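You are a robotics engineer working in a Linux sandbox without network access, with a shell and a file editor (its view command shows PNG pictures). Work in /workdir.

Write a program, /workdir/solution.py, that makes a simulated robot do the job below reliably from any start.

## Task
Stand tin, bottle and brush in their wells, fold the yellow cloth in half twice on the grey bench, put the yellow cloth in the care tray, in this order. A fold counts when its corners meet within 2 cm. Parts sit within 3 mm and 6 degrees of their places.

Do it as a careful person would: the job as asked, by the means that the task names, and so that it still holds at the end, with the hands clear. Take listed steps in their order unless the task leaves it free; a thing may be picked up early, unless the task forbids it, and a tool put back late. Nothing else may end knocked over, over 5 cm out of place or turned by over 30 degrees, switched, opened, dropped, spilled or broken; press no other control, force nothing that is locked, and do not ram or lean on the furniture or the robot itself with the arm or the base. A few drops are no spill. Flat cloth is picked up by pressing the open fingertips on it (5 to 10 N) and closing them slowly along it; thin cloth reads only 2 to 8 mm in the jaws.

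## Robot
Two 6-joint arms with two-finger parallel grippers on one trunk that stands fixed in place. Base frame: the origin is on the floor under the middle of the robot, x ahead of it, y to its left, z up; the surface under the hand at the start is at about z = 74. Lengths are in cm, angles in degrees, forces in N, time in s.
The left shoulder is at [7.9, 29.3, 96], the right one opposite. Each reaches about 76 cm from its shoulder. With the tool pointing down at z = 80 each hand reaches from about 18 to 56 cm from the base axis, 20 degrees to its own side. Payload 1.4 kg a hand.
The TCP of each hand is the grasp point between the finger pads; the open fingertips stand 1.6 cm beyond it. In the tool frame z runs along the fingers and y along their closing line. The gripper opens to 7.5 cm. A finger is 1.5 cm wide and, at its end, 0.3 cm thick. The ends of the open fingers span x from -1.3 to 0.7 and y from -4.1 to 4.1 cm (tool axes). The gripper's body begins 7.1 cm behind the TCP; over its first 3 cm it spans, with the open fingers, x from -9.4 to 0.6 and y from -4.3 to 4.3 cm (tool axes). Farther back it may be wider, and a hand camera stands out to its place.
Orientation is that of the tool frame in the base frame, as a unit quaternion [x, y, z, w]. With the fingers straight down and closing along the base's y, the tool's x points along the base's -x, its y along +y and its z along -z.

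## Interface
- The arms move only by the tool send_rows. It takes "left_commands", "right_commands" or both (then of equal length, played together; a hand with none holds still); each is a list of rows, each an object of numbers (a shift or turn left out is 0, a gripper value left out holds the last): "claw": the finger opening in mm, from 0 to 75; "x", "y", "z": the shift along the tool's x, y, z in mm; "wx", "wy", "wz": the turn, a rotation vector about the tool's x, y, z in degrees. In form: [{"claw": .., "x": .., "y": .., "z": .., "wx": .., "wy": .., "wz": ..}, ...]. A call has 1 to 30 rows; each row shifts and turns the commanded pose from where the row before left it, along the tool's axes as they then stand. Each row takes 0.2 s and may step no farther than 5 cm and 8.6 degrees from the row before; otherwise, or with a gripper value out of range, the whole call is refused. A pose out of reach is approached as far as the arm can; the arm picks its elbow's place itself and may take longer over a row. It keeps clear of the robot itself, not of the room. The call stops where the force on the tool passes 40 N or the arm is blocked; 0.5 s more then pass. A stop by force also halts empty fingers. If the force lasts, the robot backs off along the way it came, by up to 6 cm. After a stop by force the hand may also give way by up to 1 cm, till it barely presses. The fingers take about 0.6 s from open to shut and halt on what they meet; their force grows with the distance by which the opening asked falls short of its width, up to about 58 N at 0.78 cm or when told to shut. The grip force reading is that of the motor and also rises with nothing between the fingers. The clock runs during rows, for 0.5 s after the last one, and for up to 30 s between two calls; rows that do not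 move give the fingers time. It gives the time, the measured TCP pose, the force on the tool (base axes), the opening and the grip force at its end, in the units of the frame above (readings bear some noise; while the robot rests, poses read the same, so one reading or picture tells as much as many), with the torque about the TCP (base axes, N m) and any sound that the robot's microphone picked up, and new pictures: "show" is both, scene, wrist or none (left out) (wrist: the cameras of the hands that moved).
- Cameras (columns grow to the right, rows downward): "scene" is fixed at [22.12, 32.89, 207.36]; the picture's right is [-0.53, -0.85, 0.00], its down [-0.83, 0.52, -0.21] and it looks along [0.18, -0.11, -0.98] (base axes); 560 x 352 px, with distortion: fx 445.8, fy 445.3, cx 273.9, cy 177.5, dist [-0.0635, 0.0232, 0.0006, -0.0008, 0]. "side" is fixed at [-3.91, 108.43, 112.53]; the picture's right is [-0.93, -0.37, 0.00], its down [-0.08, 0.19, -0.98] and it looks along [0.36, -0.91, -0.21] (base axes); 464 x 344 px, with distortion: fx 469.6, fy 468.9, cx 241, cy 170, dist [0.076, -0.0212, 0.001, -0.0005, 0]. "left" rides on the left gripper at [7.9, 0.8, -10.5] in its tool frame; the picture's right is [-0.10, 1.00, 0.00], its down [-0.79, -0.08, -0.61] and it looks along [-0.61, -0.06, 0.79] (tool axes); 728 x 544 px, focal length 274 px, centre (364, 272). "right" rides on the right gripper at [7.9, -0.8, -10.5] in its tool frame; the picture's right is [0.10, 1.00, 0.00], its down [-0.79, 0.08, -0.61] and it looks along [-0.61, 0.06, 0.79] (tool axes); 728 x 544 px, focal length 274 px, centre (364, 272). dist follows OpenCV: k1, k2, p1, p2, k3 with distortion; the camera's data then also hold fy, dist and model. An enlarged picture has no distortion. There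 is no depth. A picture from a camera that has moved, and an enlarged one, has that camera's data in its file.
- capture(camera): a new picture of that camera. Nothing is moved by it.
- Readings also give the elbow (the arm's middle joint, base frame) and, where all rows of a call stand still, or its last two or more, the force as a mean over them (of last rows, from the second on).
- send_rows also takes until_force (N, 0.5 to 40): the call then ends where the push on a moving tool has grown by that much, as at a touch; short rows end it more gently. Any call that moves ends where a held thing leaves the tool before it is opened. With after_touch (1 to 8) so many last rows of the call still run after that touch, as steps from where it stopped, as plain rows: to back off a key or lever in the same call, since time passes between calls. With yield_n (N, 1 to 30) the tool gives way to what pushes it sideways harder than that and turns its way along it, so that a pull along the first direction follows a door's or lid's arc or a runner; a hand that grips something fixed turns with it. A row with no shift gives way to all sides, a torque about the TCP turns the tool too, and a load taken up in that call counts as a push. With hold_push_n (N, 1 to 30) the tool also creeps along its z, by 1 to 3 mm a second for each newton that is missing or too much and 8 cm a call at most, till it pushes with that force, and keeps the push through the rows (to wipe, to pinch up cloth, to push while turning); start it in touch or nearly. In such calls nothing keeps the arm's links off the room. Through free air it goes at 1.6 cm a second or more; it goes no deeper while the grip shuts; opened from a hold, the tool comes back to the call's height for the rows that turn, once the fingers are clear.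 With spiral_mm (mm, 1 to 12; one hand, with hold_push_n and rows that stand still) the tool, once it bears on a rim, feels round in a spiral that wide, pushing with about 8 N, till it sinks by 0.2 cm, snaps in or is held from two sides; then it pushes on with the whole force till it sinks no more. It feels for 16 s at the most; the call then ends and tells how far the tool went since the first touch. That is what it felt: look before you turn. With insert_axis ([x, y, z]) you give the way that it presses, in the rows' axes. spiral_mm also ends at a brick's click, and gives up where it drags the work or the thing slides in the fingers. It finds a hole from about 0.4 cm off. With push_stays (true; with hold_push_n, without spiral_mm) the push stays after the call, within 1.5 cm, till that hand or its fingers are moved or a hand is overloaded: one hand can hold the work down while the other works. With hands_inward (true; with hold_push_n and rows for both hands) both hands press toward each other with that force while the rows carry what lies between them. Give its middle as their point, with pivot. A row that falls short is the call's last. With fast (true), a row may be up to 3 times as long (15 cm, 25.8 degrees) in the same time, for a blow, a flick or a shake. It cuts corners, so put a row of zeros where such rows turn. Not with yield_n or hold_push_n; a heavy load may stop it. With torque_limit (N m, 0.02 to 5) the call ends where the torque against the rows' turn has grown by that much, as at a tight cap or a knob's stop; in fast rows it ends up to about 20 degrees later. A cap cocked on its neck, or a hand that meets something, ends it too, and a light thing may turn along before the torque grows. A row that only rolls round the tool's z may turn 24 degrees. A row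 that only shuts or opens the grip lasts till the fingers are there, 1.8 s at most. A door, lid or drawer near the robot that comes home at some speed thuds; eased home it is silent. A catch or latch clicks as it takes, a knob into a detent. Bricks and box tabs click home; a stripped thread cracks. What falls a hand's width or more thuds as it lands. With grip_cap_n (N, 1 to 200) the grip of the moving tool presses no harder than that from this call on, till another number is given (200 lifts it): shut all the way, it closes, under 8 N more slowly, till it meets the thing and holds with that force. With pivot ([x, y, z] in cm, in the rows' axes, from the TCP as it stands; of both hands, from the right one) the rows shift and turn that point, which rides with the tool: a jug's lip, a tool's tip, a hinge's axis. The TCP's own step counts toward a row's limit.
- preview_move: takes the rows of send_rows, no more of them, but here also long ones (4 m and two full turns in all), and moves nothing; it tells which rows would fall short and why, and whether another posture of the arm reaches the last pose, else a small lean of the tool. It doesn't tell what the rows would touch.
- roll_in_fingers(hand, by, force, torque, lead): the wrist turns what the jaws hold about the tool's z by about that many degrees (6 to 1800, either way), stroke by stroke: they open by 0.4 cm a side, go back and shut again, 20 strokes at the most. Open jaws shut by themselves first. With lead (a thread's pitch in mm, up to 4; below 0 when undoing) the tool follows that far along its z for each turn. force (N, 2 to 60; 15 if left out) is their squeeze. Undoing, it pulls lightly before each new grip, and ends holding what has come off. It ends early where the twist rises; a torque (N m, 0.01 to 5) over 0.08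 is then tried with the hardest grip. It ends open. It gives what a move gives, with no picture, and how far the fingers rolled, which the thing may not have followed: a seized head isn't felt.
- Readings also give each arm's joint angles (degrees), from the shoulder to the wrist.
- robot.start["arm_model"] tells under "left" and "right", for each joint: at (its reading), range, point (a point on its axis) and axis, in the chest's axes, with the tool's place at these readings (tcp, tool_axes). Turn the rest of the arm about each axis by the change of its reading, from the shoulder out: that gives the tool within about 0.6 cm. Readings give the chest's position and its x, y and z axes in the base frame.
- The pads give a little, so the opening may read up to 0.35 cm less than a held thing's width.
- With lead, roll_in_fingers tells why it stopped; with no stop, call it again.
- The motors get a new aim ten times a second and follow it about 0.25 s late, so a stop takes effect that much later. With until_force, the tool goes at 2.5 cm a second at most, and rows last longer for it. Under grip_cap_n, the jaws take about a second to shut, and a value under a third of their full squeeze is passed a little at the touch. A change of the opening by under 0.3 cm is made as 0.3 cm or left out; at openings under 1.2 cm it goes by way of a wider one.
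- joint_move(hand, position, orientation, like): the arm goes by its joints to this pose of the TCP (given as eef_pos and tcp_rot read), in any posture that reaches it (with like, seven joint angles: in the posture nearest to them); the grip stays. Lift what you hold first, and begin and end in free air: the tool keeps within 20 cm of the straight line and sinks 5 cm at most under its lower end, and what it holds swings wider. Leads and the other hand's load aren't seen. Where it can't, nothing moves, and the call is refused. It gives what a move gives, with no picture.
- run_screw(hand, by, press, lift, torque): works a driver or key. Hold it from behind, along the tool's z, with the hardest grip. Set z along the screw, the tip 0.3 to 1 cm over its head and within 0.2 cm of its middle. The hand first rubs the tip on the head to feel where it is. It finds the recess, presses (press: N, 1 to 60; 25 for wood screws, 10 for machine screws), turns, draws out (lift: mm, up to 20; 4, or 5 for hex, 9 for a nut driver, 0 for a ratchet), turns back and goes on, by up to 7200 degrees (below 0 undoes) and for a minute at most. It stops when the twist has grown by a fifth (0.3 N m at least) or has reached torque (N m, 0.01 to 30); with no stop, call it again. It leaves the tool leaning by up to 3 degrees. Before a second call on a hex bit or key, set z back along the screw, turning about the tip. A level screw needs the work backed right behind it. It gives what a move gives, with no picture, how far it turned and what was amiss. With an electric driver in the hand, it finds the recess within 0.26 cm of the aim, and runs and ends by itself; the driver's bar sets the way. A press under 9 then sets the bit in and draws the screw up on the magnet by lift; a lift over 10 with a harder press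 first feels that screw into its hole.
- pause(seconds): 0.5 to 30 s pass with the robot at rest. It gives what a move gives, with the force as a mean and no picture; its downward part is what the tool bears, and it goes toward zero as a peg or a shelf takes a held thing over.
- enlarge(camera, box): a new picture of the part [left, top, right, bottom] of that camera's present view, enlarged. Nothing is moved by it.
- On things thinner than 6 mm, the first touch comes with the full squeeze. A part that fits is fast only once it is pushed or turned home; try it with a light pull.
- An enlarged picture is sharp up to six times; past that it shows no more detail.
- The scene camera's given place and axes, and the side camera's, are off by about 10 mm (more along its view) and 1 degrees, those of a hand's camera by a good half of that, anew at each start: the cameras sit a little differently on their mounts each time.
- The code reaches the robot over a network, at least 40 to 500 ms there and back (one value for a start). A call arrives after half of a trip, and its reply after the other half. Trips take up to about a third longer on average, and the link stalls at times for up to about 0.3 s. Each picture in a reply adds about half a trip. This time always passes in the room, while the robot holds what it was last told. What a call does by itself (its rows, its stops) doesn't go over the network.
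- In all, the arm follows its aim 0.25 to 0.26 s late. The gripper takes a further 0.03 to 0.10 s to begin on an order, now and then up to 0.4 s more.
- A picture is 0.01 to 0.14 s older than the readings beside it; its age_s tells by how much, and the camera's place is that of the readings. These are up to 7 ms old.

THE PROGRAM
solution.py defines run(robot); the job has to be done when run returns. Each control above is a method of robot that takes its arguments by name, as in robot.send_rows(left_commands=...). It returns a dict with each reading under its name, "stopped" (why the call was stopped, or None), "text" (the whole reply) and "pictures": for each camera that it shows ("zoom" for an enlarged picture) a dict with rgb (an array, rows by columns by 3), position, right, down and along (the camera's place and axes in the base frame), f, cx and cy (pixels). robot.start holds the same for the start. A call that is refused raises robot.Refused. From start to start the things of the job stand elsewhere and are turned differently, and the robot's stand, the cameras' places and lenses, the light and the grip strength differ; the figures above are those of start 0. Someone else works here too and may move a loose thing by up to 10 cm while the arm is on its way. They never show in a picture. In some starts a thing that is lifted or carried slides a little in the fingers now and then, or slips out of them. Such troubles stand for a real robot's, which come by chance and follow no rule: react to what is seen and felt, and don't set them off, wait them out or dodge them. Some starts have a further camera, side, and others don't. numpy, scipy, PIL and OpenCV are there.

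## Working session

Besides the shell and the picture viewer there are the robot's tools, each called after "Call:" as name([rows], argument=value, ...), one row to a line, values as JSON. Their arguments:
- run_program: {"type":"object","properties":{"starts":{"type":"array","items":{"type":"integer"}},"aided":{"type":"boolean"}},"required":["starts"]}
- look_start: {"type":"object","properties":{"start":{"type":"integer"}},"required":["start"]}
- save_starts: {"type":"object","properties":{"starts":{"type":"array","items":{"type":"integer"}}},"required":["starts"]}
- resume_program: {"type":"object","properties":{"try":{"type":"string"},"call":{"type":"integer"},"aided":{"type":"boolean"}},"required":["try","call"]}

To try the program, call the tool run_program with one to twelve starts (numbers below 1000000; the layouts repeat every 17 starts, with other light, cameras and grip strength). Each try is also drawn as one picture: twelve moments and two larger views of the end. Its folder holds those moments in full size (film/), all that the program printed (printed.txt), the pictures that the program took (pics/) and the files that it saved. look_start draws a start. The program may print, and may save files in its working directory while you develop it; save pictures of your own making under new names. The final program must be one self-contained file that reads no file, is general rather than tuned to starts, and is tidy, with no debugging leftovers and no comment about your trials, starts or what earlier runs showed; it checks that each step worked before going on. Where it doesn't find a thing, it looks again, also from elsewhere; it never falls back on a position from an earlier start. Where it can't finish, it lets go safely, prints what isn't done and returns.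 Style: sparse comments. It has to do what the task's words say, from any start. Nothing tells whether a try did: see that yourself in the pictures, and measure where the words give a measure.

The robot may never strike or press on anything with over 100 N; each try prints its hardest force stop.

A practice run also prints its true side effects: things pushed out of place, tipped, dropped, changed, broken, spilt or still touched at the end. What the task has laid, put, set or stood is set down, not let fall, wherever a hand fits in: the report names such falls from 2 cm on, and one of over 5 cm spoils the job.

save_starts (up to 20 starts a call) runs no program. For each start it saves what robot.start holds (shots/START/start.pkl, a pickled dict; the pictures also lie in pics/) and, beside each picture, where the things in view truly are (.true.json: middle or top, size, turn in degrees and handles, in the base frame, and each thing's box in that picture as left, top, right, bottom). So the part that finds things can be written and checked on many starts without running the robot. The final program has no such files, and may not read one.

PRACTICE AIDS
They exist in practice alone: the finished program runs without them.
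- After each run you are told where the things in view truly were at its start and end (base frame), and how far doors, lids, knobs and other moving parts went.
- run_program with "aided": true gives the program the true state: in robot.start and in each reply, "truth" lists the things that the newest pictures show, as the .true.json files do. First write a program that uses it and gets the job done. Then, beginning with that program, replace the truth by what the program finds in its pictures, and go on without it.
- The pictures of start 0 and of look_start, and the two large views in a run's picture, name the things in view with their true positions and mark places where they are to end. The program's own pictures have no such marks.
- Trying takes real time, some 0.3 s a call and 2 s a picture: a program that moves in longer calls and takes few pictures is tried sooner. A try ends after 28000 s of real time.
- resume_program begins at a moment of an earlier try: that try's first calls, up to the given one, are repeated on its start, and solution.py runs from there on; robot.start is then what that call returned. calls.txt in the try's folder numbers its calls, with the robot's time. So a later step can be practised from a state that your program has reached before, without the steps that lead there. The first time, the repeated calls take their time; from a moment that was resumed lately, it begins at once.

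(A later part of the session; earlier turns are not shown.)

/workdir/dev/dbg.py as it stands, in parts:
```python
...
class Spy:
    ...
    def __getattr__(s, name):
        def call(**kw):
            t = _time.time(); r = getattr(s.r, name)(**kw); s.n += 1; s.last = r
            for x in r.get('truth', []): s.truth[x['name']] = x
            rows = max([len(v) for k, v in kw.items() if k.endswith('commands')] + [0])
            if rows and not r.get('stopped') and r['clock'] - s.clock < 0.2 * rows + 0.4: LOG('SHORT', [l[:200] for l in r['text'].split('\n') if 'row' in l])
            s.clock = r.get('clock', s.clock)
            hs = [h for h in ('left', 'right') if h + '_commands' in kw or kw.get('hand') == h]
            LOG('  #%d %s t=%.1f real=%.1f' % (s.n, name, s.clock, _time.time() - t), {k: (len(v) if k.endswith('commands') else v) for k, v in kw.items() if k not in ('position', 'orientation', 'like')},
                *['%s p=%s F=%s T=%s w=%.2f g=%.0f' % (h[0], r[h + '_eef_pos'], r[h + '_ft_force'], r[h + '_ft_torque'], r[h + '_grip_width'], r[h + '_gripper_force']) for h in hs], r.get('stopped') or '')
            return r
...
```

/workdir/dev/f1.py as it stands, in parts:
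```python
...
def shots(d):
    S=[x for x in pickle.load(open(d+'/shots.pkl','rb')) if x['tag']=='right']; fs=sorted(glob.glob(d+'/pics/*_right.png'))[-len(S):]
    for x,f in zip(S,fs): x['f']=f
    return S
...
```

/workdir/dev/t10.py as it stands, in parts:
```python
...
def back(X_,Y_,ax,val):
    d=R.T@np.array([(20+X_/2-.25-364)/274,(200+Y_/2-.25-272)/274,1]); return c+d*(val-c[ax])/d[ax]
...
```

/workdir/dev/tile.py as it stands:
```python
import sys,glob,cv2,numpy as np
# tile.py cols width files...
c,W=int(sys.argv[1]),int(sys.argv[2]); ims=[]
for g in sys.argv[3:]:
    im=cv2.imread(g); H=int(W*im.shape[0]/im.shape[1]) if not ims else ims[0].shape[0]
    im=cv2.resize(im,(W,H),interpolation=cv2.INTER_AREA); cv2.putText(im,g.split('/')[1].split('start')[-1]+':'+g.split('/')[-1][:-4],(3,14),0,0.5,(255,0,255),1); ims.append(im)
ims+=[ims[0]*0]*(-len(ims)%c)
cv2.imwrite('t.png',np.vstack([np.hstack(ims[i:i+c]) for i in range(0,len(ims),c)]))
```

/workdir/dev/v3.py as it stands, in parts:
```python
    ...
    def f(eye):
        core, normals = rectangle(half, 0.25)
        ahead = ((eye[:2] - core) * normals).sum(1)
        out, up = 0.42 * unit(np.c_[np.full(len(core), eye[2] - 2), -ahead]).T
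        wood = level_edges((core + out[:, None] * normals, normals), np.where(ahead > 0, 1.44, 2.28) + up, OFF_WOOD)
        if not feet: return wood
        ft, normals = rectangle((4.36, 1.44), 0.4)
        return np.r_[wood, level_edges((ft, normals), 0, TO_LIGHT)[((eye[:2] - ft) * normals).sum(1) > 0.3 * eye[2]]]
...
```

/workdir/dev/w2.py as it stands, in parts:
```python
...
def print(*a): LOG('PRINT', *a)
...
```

```bash
cd /workdir && for r in 064 067 068 069 070; do echo -n "$r: "; grep -h "^LAY_IN_TWO" runs/${r}_*/dbg.txt | sed -E 's/.*\(\[([^,]*), [^[]*\[([^,]*),.*/\1|\2/' | tr '\n' ' '; echo; done; diff <(sed -n '/^def lay_in_two/,/^def fold_once/p' bak/src_s/i_folding.py) <(sed -n '/^def lay_in_two/,/^def fold_once/p' src/i_folding.py); for s in 103 109 110 106 107 105 113 111; do echo == $s; grep -E "^(CLOTH_CORNER|TURN_STRIP)" runs/075_start$s/dbg.txt | tail -n +3| cut -c1-110 | sed 's/CLOTH_CORNER//' | tr '\n' ';'; echo; done; sed -n '/^def fold_over/,/^def smooth/p' bak/src_s/i_folding.py
```

```text
064: 0.7|1.0 1.9|-0.9 0.8|-0.8 0.5|0.5 1.2|-0.2 0.0|0.7 0.8|0.2 1.3|-0.0 1.2|-0.3 0.6|0.7 1.5|-0.2 0.8|-0.2 
067: -0.0|0.7 -1.1|0.4 2.5|-0.2 -1.4|0.6 3.1|-0.4 0.5|-0.2 -0.3|0.2 2.4|-0.9 0.9|0.2 0.8|0.5 2.7|-0.2 0.3|0.4 -1.1|0.4 2.6|-0.5 1.2|0.4 1.1|0.5 2.8|-0.7 0.0|-0.1 
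068: 1.0|0.6 -0.8|0.2 -1.0|0.4 0.3|-0.5 -0.2|-0.0 -0.0|0.3 -0.2|0.7 0.3|0.4 0.1|0.3 0.1|0.7 0.3|0.2 0.3|-0.0 
069: 1.4|-1.6 0.7|0.6 0.3|0.2 0.3|0.8 0.5|0.3 0.4|0.3 0.6|0.2 1.3|0.8 0.2|-0.4 0.5|0.5 -0.5|0.4 0.4|0.5 
070: 0.1|1.0 0.1|0.6 -1.0|0.5 -0.1|0.6 0.6|0.1 0.7|0.2 0.9|1.0 0.8|0.6 0.2|0.4 0.3|-0.0 -0.8|0.7 0.7|-0.1 
1,2c1,5
< def lay_in_two(rig, poses, place, size, width, depth, hems, aside):
<     """Lets the cloth hang, lays its lower half from this place on, and brings the held half back over it."""
---
> def lay_in_two(rig, poses, place, size):
>     """Lets the cloth hang, lays its lower half from this place on, and brings the held half back over it.
> 
>     Returns the middle of the strip, or None if the cloth had to be laid out open again.
>     """
4c7
<     span, drop = norm(line[:2]), size - depth + 0.7
---
>     span, drop = norm(line[:2]), size - CORNER_DEPTH + 0.7
7c10
<     def follow(points, way, path, **options):
---
>     def follow(way, path, **options):
13,16c16,18
<     follow(points, AHEAD, [(6, 26), (0, drop + 2.5)], step=1.5, rest=6)
<     note("HANG")
<     follow(points, AHEAD, [(2, drop - 0.2), (6.5, drop - 3), (17.5, drop - 13.5)], step=1.2, rest=0)
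<     corners = {arm: place + arm.side * width / 2 * LEFT for arm in rig.arms}
---
>     follow(AHEAD, [(6, 26), (0, drop + 2.5)], step=1.5, rest=6)
>     follow(AHEAD, [(2, drop - 0.2), (6.5, drop - 3), (17.5, drop - 13.5)], step=1.2, rest=0)
>     corners = {arm: place + arm.side * size / 2 * LEFT for arm in rig.arms}
19,20c21
<         follow(points, way, [stop], step=1.0)
<         note("STOP")
---
>         follow(way, [stop], step=1.0)
28,32c29,31
<         if width < 20:
<             middle = corners[rig.left] - (CORNER_INSET + span / 2) * across
<         points = {arm: middle + (arm.side * (span + STRETCH) / 2 + aside) * across + hems[arm.name] * way for arm in rig.arms}
<     if len(seen) < 2 - (width < 20) or min(arm.opening for arm in rig.arms) < CLOTH_HELD:
<         follow(points, AHEAD, [(15, 11), (drop - 5, 4), (drop - 2.5, 1.8)], step=1.2)
---
>         points = {arm: middle + (arm.side * (span + 0.3) / 2 + 0.4) * across + HEM[arm.name] * way for arm in rig.arms}
>     if len(seen) < 2 or min(arm.opening for arm in rig.arms) < CLOTH_HELD:
>         follow(AHEAD, [(15, 11), (drop - 5, 4), (drop - 2.5, 1.8)], step=1.2)
35c34
<     follow(points, way, [(2.5, max(4.3, LOW + 1.7)), (0.5, LOW + 0.6), (0, LOW)], step=1.0)
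---
>     follow(way, [(2.5, 4.7), (0.5, 3.6), (0, 3.0)], step=1.0)
37,38c36
<     note("LAID")
<     let_cloth_go(rig, dict.fromkeys(rig.arms, way), depth + 0.3)
---
>     let_cloth_go(rig, dict.fromkeys(rig.arms, way), CORNER_DEPTH + 0.3)
== 103
 [(3, [-1.4, -0.2], [0.1])]; [(2, [0.0, 0.3], [0.1])]; [(3, [-1.4, -0.1], [0.1])]; [(2, [0.1, 0.3], [0.1])];TURN_STRIP (('L', [-1.0, 3.5, 0.1], 'R', [0.3, -0.5, 0.2]), 'dir', 8); [(2, [0.0, -0.2], [0.1]), (1, [-0.3, 0.3], [0.3])]; None; [(0, [-0.0, 0.0], [0.2])];
== 109
 [(3, [-0.7, 0.1], [0.1])]; [(2, [0.1, 0.6], [0.1])]; [(3, [-0.8, 0.1], [0.1])]; [(2, [0.1, 0.6], [0.1])];TURN_STRIP (('L', [0.0, -0.6, 0.5], 'R', [0.5, -0.4, 0.2]), 'dir', 16); [(2, [0.3, 0.4], [0.1]), (1, [-0.2, 0.8], [0.3])]; [(3, [0.1, 0.5], [0.1]), (0, [0.2, 1.0], [0.6])]; [(3, [0.1, 0.4], [0.1]), (0, [0.2, 0.9], [0.6])];
== 110
 [(3, [-0.8, -0.3], [0.1])]; [(2, [0.0, 0.4], [0.1])]; [(3, [-0.9, -0.2], [0.1])]; [(2, [0.1, 0.4], [0.1])];TURN_STRIP (('L', [-0.5, 0.7, 0.0], 'R', [0.1, -0.5, 0.2]), 'dir', 12); [(2, [0.5, 0.2], [0.1]), (1, [0.4, 0.7], [0.3])]; None; [(0, [0.3, 0.0], [0.2]), (3, [-0.2, 0.7], [0.1])];
== 106
 [(3, [0.3, -0.1], [0.1])]; [(2, [-0.1, 0.5], [0.1])]; [(3, [0.3, 0.0], [0.1])]; [(2, [0.1, 0.4], [0.1])];TURN_STRIP (('L', [0.6, 0.0, 0.1], 'R', [0.7, 0.7, 0.0]), 'dir', 14); [(2, [0.1, 0.0], [0.1]), (1, [-0.5, -0.7], [0.1])]; None; None;
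== 107
 [(3, [-0.0, -0.3], [0.1])]; [(2, [0.1, 0.5], [0.1])]; [(3, [0.0, -0.1], [0.1])]; [(2, [0.0, 0.6], [0.1])];TURN_STRIP (('L', [0.5, -0.0, 0.1], 'R', [0.7, 0.8, 0.0]), 'dir', 16); [(2, [0.0, -0.2], [0.1]), (1, [-0.7, -1.0], [0.1])]; None; None;
== 105
 [(3, [0.1, -0.2], [0.1])]; [(2, [0.2, 0.6], [0.1])]; [(3, [0.1, 0.0], [0.1])]; [(2, [0.2, 0.7], [0.1])];TURN_STRIP (('L', [1.0, -0.3, 0.1], 'R', [1.1, 0.9, 0.0]), 'dir', 16); [(2, [0.0, 0.1], [0.1]), (1, [-1.1, -0.8], [0.1])]; None; None;
== 113
 [(3, [0.5, -0.2], [0.1])]; [(2, [0.2, 0.2], [0.1])]; [(3, [0.5, 0.1], [0.1])]; [(2, [0.2, 0.2], [0.1])];TURN_STRIP (('L', [0.7, -0.1, 0.1], 'R', [1.1, 0.7, 0.0]), 'dir', 15); [(2, [0.3, 0.2], [0.1]), (1, [-0.8, -0.5], [0.1])]; None; None;
== 111
 [(3, [0.1, 0.1], [0.1])]; [(2, [0.1, 0.3], [0.1])]; [(3, [0.1, 0.3], [0.1])]; [(2, [0.1, 0.3], [0.1])];TURN_STRIP (('L', [0.3, 0.1, 0.1], 'R', [0.8, 0.7, 0.0]), 'dir', 14); [(2, [-0.1, 0.1], [0.1]), (1, [-0.9, -0.6], [0.1])]; None; None;
def fold_over(rig, pose, strip, nearest):
    """Draws the strip back by its held end, and lays that end on the other. Returns the open corner, or None."""
    arm, way, across = rig.left, strip.far, -strip.right
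    corner = strip.corners[3] - (max(tip_of(pose)[0] - nearest, 0) / way[0] + 1.0) * way

    def follow(path, **options):
        rig.move({arm: [carried(arm, turn(roll * across) @ pose[:3, :3], corner - END_INSET * across - short * way + height * UP)
                        for short, height, roll in path]}, **options)

    start, seen = strip.width - END_DEPTH - 1.2, None
    follow([(start, 6, 0), (17, 7.5, 6)], step=1.2, rest=0)
    for stop in ((12, 7.5, 14), (END_HEM + 3.5, 5.5, 20)):
        follow([stop], step=1.0)
        note("STOP")
        found = cloth_corner(rig.look(arm), corner, unit(across + way), 9 if seen is None else 3)
        if found is not None:
            corner = seen = found
    if seen is None or arm.opening < CLOTH_HELD:
        follow([(17, 7.5, 6), (start, 6, 0), (start + 1, 1.8, 0)], step=1.2)
        let_cloth_go(rig, {arm: way})
        return None
    follow([(END_HEM + 1.2, 3.0, 20), (END_HEM, 2.0, 20)], step=1.0)
    rig.settle([arm], 0.15, 1.0, 2)
    note("LAID")
    rig.grip([arm], [1.3, 1.8, 1.8])
    follow([(END_HEM - 1.3, 2.0, 0)], step=1.0, opening=3.5, rest=4)
    # The inner finger tips the standing hem over as it leaves.
    follow([(0, 1.1, 0), (-2, 1.1, 0), (-2.5, 6, 0)], step=0.7)
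    note("WIPED")
    return corner


def smooth_hem(rig, point, way):
```

```bash
cd /workdir && cat > dev/pick.py <<'EOF'
import sys,re,glob
# pick.py RUN_startS TAG k [back...] : pictures just before the k-th line with TAG in dbg.txt
d='runs/'+sys.argv[1]; tag=sys.argv[2]; shots=[]; hits=[]
for l in open(d+'/dbg.txt'):
    if re.match(r'  #\d+ (capture|enlarge)',l): shots.append(l)
    if l.startswith(tag): hits.append(len(shots))
fs=[f for f in sorted(glob.glob(d+'/pics/*.png')) if not f.split('/')[-1].startswith('000')]
print(' '.join(fs[hits[int(sys.argv[3])]-1-int(b)] for b in sys.argv[4:]))
EOF
python3 dev/tile.py 4 480 $(for s in 106 107 105 111; do python3 dev/pick.py 075_start$s FOLD_OVER 0 2 1; done; for s in 103 109 110 112; do python3 dev/pick.py 075_start$s LAY_IN_TWO 0 2 0; done)
```

```text
(no output)
```

View /workdir/t.png

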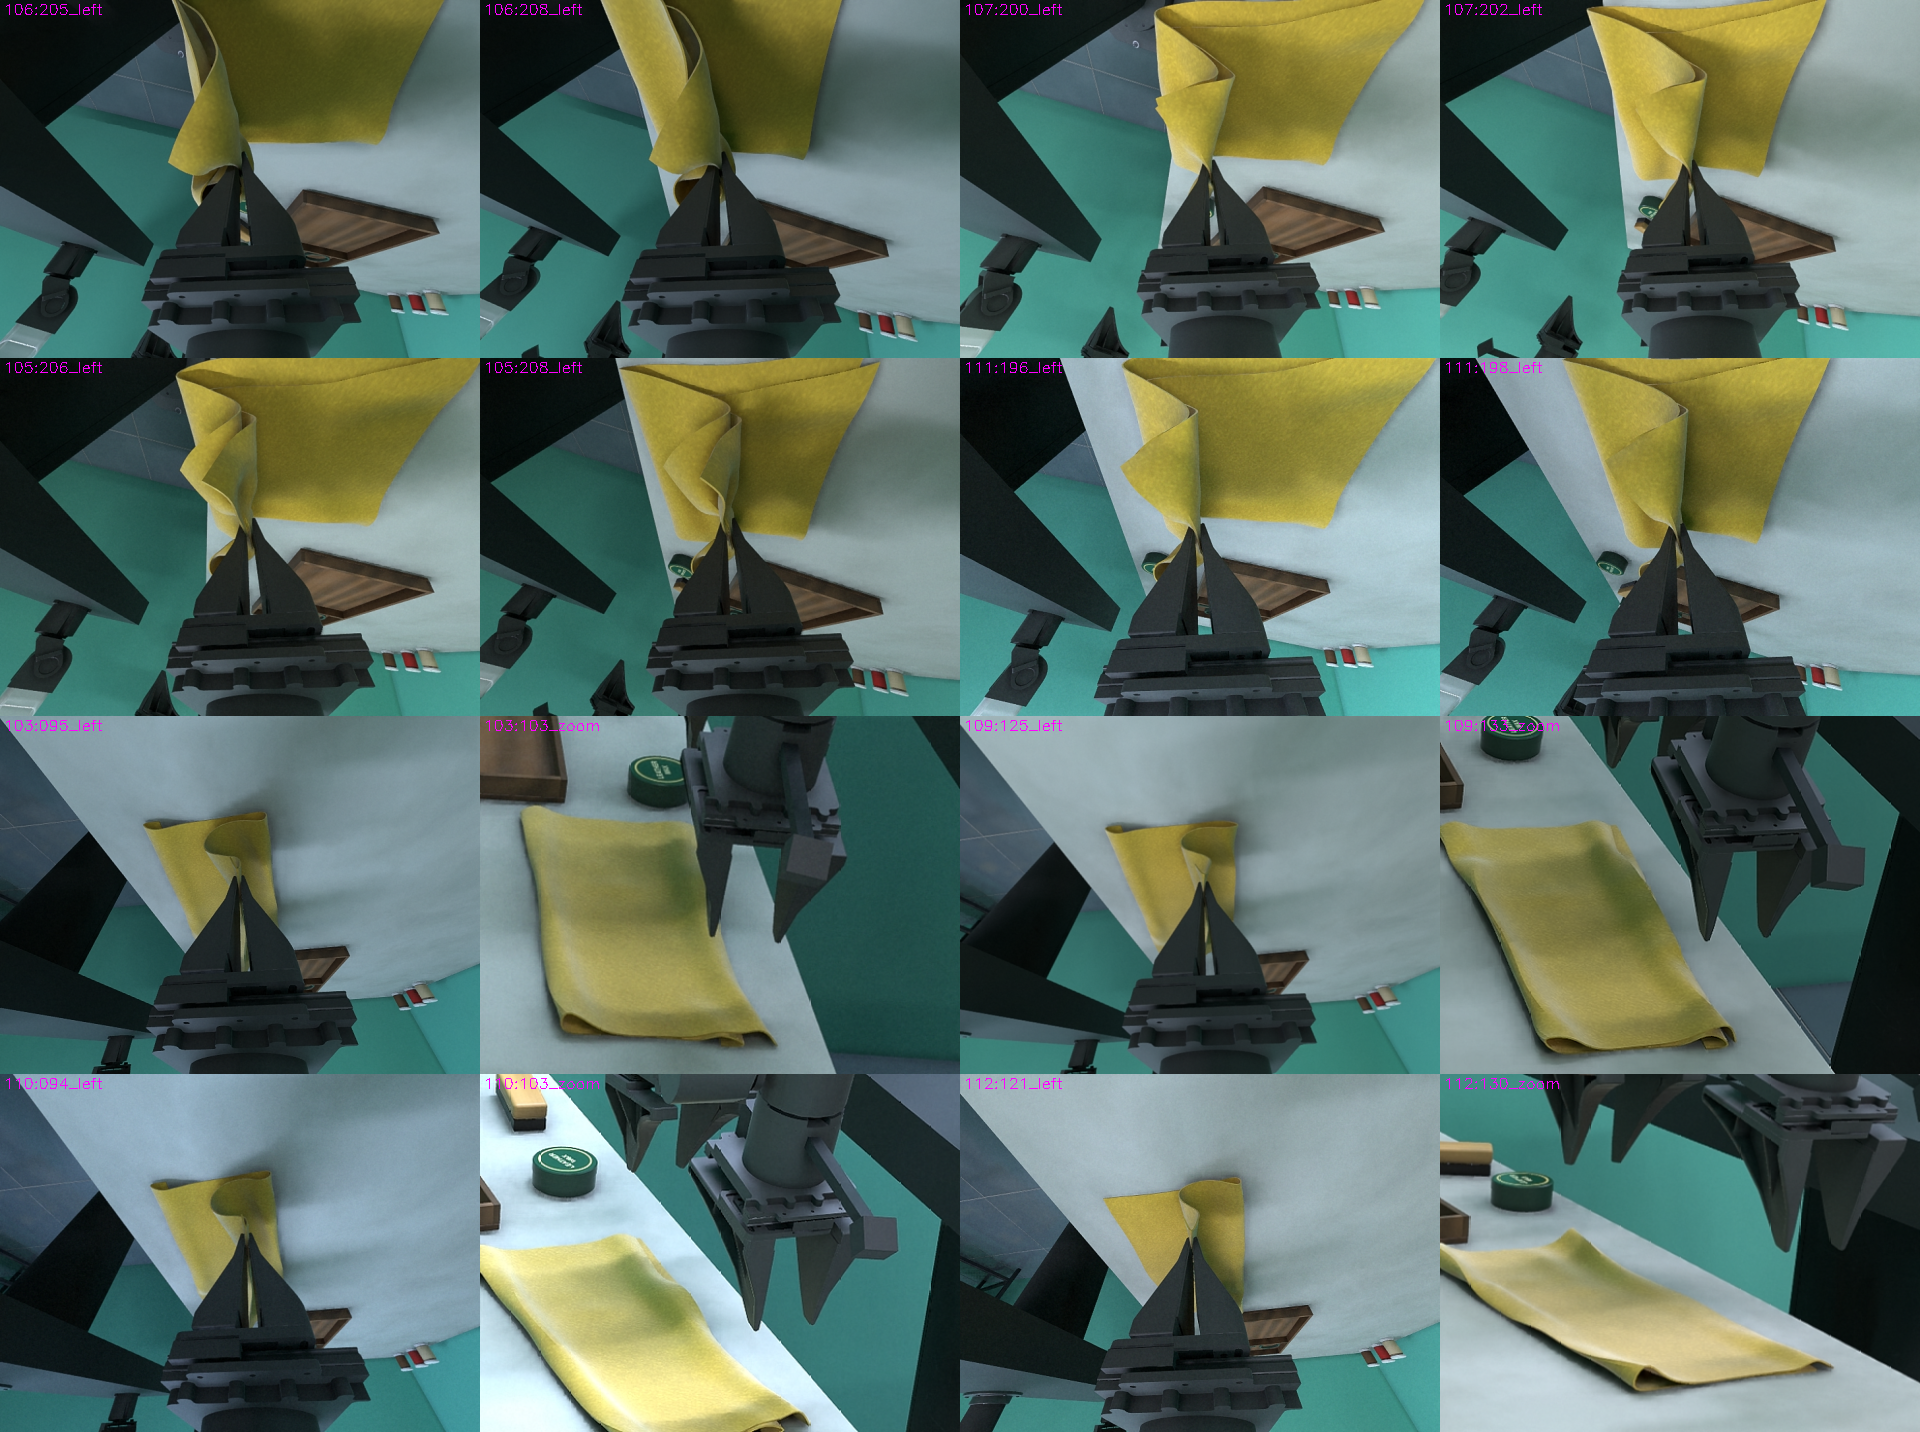

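```bash
cd /workdir && python3 - <<'EOF'
import re,difflib
def funcs(f):
    s=open(f).read(); return {m.group(1):m.group(0) for m in re.finditer(r'^(?:def|class) (\w+).*?(?=^\S|\Z)',s,re.S|re.M)}, [l for l in s.split('\n') if re.match(r'[A-Z_, ]+ = ',l)]
a,ca=funcs('runs/070_start18/solution.py'); b,cb=funcs('runs/075_start103/solution.py')
print([l for l in ca if l not in cb][-14:])
for n in ['Press','hover','take_corners','fold_once','square_cloth','steer_cloth','slide_along','scoop_pose','carried','raised','Rig','let_cloth_go','free_corner']:
    if n in a and a[n]!=b[n]:
        print('##',n); print('\n'.join(l for l in difflib.unified_diff(a[n].split('\n'),b[n].split('\n'),n=0,lineterm='') if l[:2] not in('--','++','@@')))
EOF
grep -n "lay_in_two(" runs/070_start18/solution.py; cat dev/k3.py
```

```text
['PAT_DEPTH = 0.6', 'ASKEW, END_DEPTH, END_HEM, END_INSET, STROKES, IRON, END_LEAN = 12, 4.2, 2.3, 7.5, (0,), 5, 15', 'TOW_HEIGHT, STACK_TURN, STACK_FORCE = 4.5, -90, 6', 'THICK, LEAD = 0.3, 1.0', 'TIP_DEPTH, CURVE, TIP_FORCE = 4.5, 15, 11', "NAMES = dict(tin='green wax tin', bottle='leather cream bottle', brush='wooden polishing brush')", 'SHOTS = []; RIG = []', '    C = TC(); RIG[0].B = C[[3, 2]]; d = np.linalg.norm((C - r)[:, :2], axis=1); return [(int(i), r1((r - C[i])[:2]), r1(C[i, 2] - BENCH)) for i in np.argsort(d)[:2] if d[i] < 3]', 'PEEK = True', "    C = TC(shot); return 'RB', r1(C[2] - C[1]), 'LB', r1(C[3] - C[1]), 'LT', r1(C[0] - C[1]), mx(C)", "    C = TC(shot); return 'LT', r1(C[0] - C[3]), 'RT', r1(C[1] - C[3]), 'RB', r1(C[2] - C[3]), mx(C)", "    C = TC('side'); tip = tip_of(rig.left.pose)", '    M = np.array([far, np.cross(UP, far), UP])', '    C = TC(); right = unit((C[2] - C[3]) * [1, 1, 0]); far = np.cross(UP, right); u, w = (r.outline - C[3]) @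 right, (r.outline - C[3]) @ far']
## take_corners
-def take_corners(rig, corners, depth, thickness, force, leans):
+def take_corners(rig, corners):
-                                        depth, thickness, leans) for arm, corner in corners.items()}
+                                        CORNER_DEPTH, 0.12, (10, 15, 20, 25, 30, 35, 5, 0)) for arm, corner in corners.items()}
-    hover(rig, poses, 5, depth + 0.7)
+    hover(rig, poses, 5, CORNER_DEPTH + 0.7)
-        outward = unit(arm.side * np.cross(UP, inward) - inward)
-        corners[arm] = cloth_corner(rig.look(arm), corners[arm], outward, 5)
+        corners[arm] = cloth_corner(rig.look(arm), corners[arm], unit(arm.side * np.cross(UP, inward) - inward), 5)
-    press = Press(rig, poses, force)
+    press = Press(rig, poses, 7)
-    note("SHUT")
## fold_once
-        sheet = square_cloth(rig, place + 15 * AHEAD, 0 if attempt else FIRST_TURN)
+        sheet = square_cloth(rig, place + 15 * AHEAD)
-        poses = take_corners(rig, dict(zip(rig.arms, sheet.corners)), CORNER_DEPTH, 0.12, 7, (10, 15, 20, 25, 30, 35, 5, 0))
-        middle = None if poses is None else lay_in_two(rig, poses, place, size, size, CORNER_DEPTH, HEM, ASIDE)
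+        poses = take_corners(rig, dict(zip(rig.arms, sheet.corners)))
+        middle = None if poses is None else lay_in_two(rig, poses, place, size)
## square_cloth
-def square_cloth(rig, *a):
-    r = _sq(rig, *a); del rig.o; TC(); return r
+def square_cloth(rig, middle):
+    """Brings the open cloth square to the robot around this middle."""
+    for attempt in range(6):
+        sheet = find_cloth(rig)
+        if abs(bearing(sheet.far)) < 5 + attempt and norm(sheet.middle - middle) < 3 + attempt / 2:
+            return sheet
+        steer_cloth(rig, sheet, middle, -bearing(sheet.far))
+    return find_cloth(rig)
+
+
## steer_cloth
-    a0 = bearing(np.subtract(*TC()[:2])); _sc(rig, sheet, middle, angle); C = TC('side')
-    LOG('TURNED', round(angle), 'got', round(wrap(bearing(C[0] - C[1]) - a0)), r1([norm(C[k] - C[k - 1]) for k in range(4)]), r1((C.mean(0) - middle)[:2]))
+    """Turns the open cloth and slides it toward this middle, between two fingertips that keep it taut."""
+    shares = np.linspace(0, 1, 4 * int(max(abs(angle) / 11, norm(middle - sheet.middle) / 3) + 1) + 1)
+    # While the cloth lies askew, its corners need more room.
+    askew = np.abs(np.sin(2 * np.radians(bearing(sheet.far) + shares * angle)))
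+    middles = middle + askew[:, None] * np.array([1.5, 3.5, 0])
+    middles += (sheet.middle - middles[0]) * (1 - shares[:, None]) ** 1.5
+    for radius, apart, spoke in itertools.product((13, 10), (180, 160, 140), (70, 60, 80, 50, 90, 40, 100)):
+        paths = {}
+        for arm, first in zip(rig.arms, (spoke + 90 - apart / 2, spoke + 90 + apart / 2)):
+            spokes = np.c_[heading(first + (shares - 0.5) * angle).T, 0 * shares]
+            paths[arm] = pressing_path(arm, middles + (radius + TAUT * shares[:, None]) * spokes, shares * angle)
+        if all(paths.values()):
+            break
+    else:
+        raise Unfinished("the cloth lies out of reach")
+    slide_along(rig, paths, 6)
+
+
## Rig
+        self.parts = make_parts()
-                    row["claw"] = round(10 * float(opening), 2)
+                    row["claw"] = round(min(10 * float(opening), 75.0), 2)
## free_corner
+
+
1481:def lay_in_two(rig, poses, place, size, width, depth, hems, aside):
1528:        middle = None if poses is None else lay_in_two(rig, poses, place, size, size, CORNER_DEPTH, HEM, ASIDE)
def VARY(k):
    i = [0, 1, 2, 3, 4, 5, 6, 7, 9, 12, 14, 16].index(k)
    return dict(END_INSET=(5.4, 7.5, 9.7)[i % 3], STROKES=((0, 2.5), (2.5,))[i // 3 % 2])
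```

```bash
cd /workdir && for s in 075_start103 075_start110 074_start103 075_start104 070_start18; do echo == $s; grep -A7 "^TAKE_CORNERS" runs/$s/dbg.txt | grep "#" | sed -E 's/F=\[[^]]*\] T=\[[^]]*\]//g; s/real=[0-9.]*//; s/_commands//g' | cut -c1-190; done; ls runs/075_start103/film; python3 dev/tile.py 4 480 runs/075_start103/film/*.png
```

```text
== 075_start103
  #72 send_rows t=77.0  {'left': 8, 'right': 8} l p=[46.04, 28.39, 90.51]  w=0.26 g=19 r p=[45.47, 2.25, 89.76]  w=0.26 g=12 
  #73 send_rows t=81.4  {'left': 19, 'right': 19} l p=[37.24, 25.67, 104.7]  w=0.26 g=19 r p=[36.57, -0.87, 104.08]  w=0.26 g=12 
  #74 send_rows t=86.5  {'left': 21, 'right': 21} l p=[54.63, 25.38, 88.34]  w=0.26 g=18 r p=[53.45, -0.59, 88.23]  w=0.26 g=12 
  #75 send_rows t=89.4  {'left': 11, 'right': 11} l p=[47.08, 25.42, 85.72]  w=0.26 g=18 r p=[46.62, -0.75, 86.26]  w=0.26 g=12 
  #76 capture t=89.4  {'camera': 'left'} 
  #77 capture t=89.4  {'camera': 'right'} 
== 075_start110
  #72 send_rows t=77.6  {'left': 9, 'right': 9} l p=[42.1, 27.7, 90.62]  w=0.28 g=7 r p=[44.72, 1.95, 90.79]  w=0.27 g=10 
  #73 send_rows t=82.1  {'left': 19, 'right': 19} l p=[37.19, 26.86, 104.89]  w=0.28 g=7 r p=[37.84, 0.34, 103.82]  w=0.27 g=10 
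  #74 send_rows t=86.9  {'left': 21, 'right': 21} l p=[54.43, 26.95, 88.1]  w=0.28 g=7 r p=[54.55, 0.63, 87.71]  w=0.27 g=10 
  #75 send_rows t=89.7  {'left': 11, 'right': 11} l p=[47.05, 26.97, 85.81]  w=0.28 g=7 r p=[47.84, 0.89, 86.07]  w=0.27 g=10 
  #76 capture t=89.7  {'camera': 'left'} 
  #77 capture t=89.7  {'camera': 'right'} 
== 074_start103
  #75 send_rows t=79.3  {'left': 9, 'right': 9} l p=[45.99, 28.6, 90.55]  w=0.26 g=16 r p=[45.36, 2.26, 89.99]  w=0.26 g=12 
  #76 send_rows t=83.7  {'left': 19, 'right': 19} l p=[37.55, 25.79, 105.09]  w=0.26 g=17 r p=[36.51, -1.1, 103.97]  w=0.26 g=13 
  #77 send_rows t=88.7  {'left': 21, 'right': 21} l p=[54.75, 25.57, 88.2]  w=0.26 g=17 r p=[52.93, -1.02, 87.46]  w=0.26 g=14 
  #78 send_rows t=91.5  {'left': 11, 'right': 11} l p=[47.36, 25.69, 85.8]  w=0.26 g=16 r p=[46.46, -0.88, 86.01]  w=0.26 g=13 
  #79 capture t=91.5  {'camera': 'left'} 
  #80 capture t=91.5  {'camera': 'right'} 
== 075_start104
  #96 send_rows t=162.4  {'left': 9, 'right': 9} l p=[40.71, 30.75, 90.59]  w=0.23 g=54 r p=[40.2, 5.83, 90.94]  w=0.29 g=7 
  #97 send_rows t=167.3  {'left': 19, 'right': 19} l p=[32.18, 30.43, 104.73]  w=0.23 g=54 r p=[32.12, 5.22, 104.5]  w=0.29 g=7 
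  #98 send_rows t=172.6  {'left': 21, 'right': 21} l p=[49.64, 30.4, 88.04]  w=0.23 g=54 r p=[48.94, 4.98, 88.42]  w=0.29 g=7 
  #99 send_rows t=175.9  {'left': 11, 'right': 11} l p=[42.31, 30.35, 85.96]  w=0.23 g=54 r p=[41.93, 5.22, 86.33]  w=0.29 g=7 
  #100 capture t=175.9  {'camera': 'left'} 
  #101 capture t=175.9  {'camera': 'right'} 
== 070_start18
  #71 send_rows t=87.6  {'left': 9, 'right': 9} l p=[45.92, 28.31, 90.67]  w=0.29 g=7 r p=[45.66, 2.35, 90.76]  w=0.22 g=50 
  #72 send_rows t=92.2  {'left': 19, 'right': 19} l p=[37.07, 25.43, 104.88]  w=0.29 g=7 r p=[36.39, -1.28, 103.9]  w=0.22 g=50 
  #73 send_rows t=97.2  {'left': 21, 'right': 21} l p=[54.42, 25.52, 88.21]  w=0.29 g=7 r p=[53.09, -0.97, 87.6]  w=0.22 g=50 
  #74 send_rows t=100.2  {'left': 11, 'right': 11} l p=[46.94, 25.46, 85.73]  w=0.29 g=7 r p=[46.7, -0.94, 86.13]  w=0.22 g=50 
  #75 capture t=100.2  {'camera': 'left'} 
  #76 capture t=100.2  {'camera': 'right'} 
00_0s.png
01_17s.png
02_34s.png
03_56s.png
04_72s.png
05_97s.png
06_118s.png
07_149s.png
08_175s.png
09_223s.png
10_262s.png
11_311s.png
```

```bash
cd /workdir && ls runs/075_start102/pics | grep -c true; python3 dev/tile.py 4 480 $(for s in 102 113 109 105; do python3 dev/pick.py 075_start$s FOLD_AGAIN 0 0;  python3 dev/pick.py 075_start$s TAKE_TIP -1 1 0; python3 dev/pick.py 075_start$s IS_IN 0 0; done)
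```

```text
0
```

View /workdir/t.png

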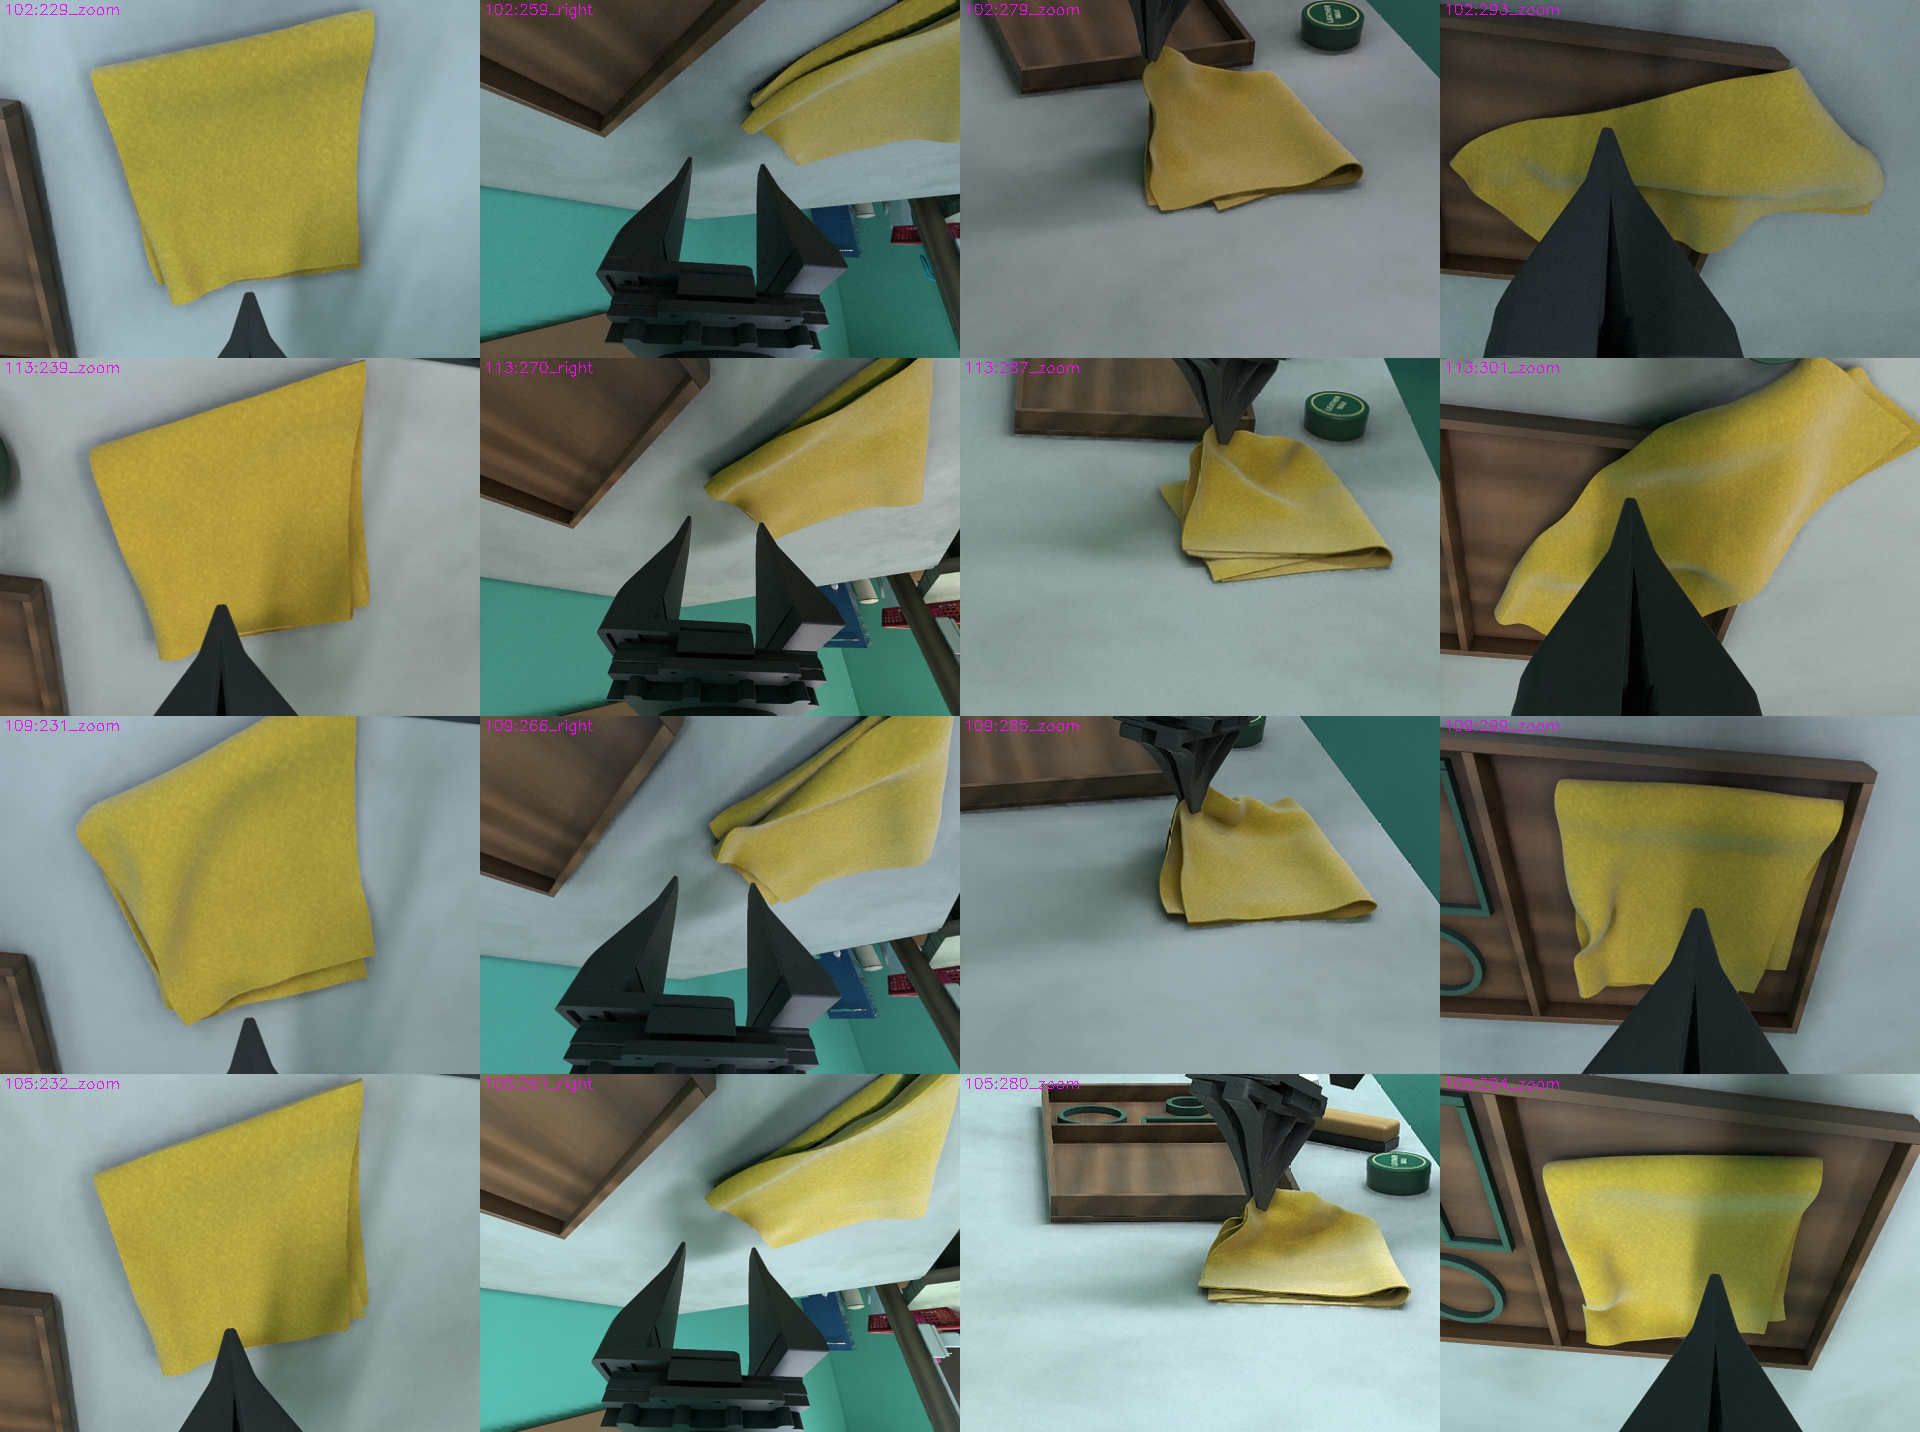

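```bash
cd /workdir && grep -E "^(TURN_STACK|TAKE_TIP|TOWED|IS_IN)" runs/070_start23/dbg.txt | sed -E "s/[][(),']//g" | cut -c1-100; python3 dev/tile.py 4 480 $(for s in 070_start23 070_start18; do python3 dev/pick.py $s TURN_STACK 0 0;  python3 dev/pick.py $s TAKE_TIP -1 0; python3 dev/pick.py $s TOWED -1 0; python3 dev/pick.py $s TRAYTOP 0 0; done) runs/073_start106/film/{10,11}* runs/073_start104/film/{10,11}*;  for r in 067 068 069; do for d in runs/${r}_*; do a=$(grep "^TURN_STACK" $d/dbg.txt| tail -1 | sed -E "s/[][(),']//g" | cut -d' ' -f7,8); b=$(grep "^TAKE_TIP" $d/dbg.txt | tail -1| sed -E "s/[][(),']//g; s/.*RT //" | cut -d' ' -f1,2);  c=$(grep "^IS_IN" $d/dbg.txt | sed -E "s/[][(),']//g; s/.*RT //" | cut -d' ' -f1,2); echo -n "[$a > $b > $c] "; done; echo; done
```

```text
TURN_STACK LT 0.1 -0.0 0.2 RT 0.7 0.2 0.8 RB 0.4 -0.9 1.2 max 1.6
TAKE_TIP True 0.44 LT 0.1 0.1 0.1 RT 1.4 0.3 0.7 RB 1.4 -1.0 1.1 max 2.0
TOWED LT 0.5 -0.2 0.2 RT 1.9 0.1 0.7 RB 2.5 -1.1 1.1 max 2.9
IS_IN_TRAY None True LT 0.4 -0.1 0.2 RT 1.8 0.1 0.7 RB 2.4 -1.0 1.2 max 2.9 at -7.4 12.8 1.2
[-0.1 0.3 > -0.0 0.2 > 0.4 0.1] [ > 3.5 2.2 > 2.5 0.5] [ > 3.9 3.2 > 4.4 2.0] [0.3 2.1 > 0.8 2.0 > 1.1 1.4] [ > -1.4 -3.2 > -3.7 -3.7] [1.0 2.4 > 1.3 2.3 > 1.4 1.3] [ > 0.1 -0.8 > -0.8 -1.9] [0.0 0.0 > 0.1 0.1 > 0.5 -0.3] [ > 0.9 -0.4 > 5.4 -2.5] [0.3 2.7 > 0.6 2.9 > 0.6 2.7] [ > 0.5 -0.6 > -0.2 -1.1] [-0.8 -0.9 > -0.7 -1.0 > -0.3 -1.2] 
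[0.7 0.3 > 0.8 0.5 > 0.7 0.5] [-1.3 -0.4 > -1.3 -0.3 > -0.9 -0.7] [-0.1 -2.7 > -0.1 -2.7 > 1.1 -3.1] [-0.2 0.6 > -0.2 0.6 > 0.2 0.2] [1.2 0.4 > 1.3 0.3 > 1.5 -0.3] [1.6 -3.4 > 1.5 -3.4 > 0.9 -3.5] [4.4 2.3 > 4.1 2.7 > 3.4 3.9] [-0.3 -0.3 > -0.3 -0.2 > 0.4 -0.6] [1.9 -3.2 > 2.1 -3.3 > 4.5 -2.8] [-0.1 0.2 > 0.0 0.2 > 0.4 -0.1] [-0.6 0.1 > -0.6 0.1 > -0.5 -0.1] [-1.5 1.3 > -1.5 1.3 > -1.7 0.6] 
[0.1 1.1 > -0.1 1.1 > 0.7 0.2] [-0.8 -0.3 > -0.7 -0.3 > 0.2 0.3] [-0.0 0.1 > -0.1 0.2 > 0.3 -0.4] [-1.8 -1.0 >  > ] [-0.2 0.6 > -0.1 0.7 > 0.6 0.4] [-1.7 -0.0 > -1.7 -0.2 > -0.8 -0.5] [-0.1 -0.6 > -0.0 -0.6 > 0.3 -1.0] [0.2 0.6 > 0.1 0.7 > 0.8 0.0] [-0.5 1.2 > -0.4 1.1 > 0.1 0.9] [-0.4 -1.1 > -0.2 -1.1 > 0.2 -0.6] [-0.5 -0.8 > -0.3 -0.7 > 0.1 -0.2] [-0.1 0.9 > -0.2 0.9 > 0.1 0.1] 
```

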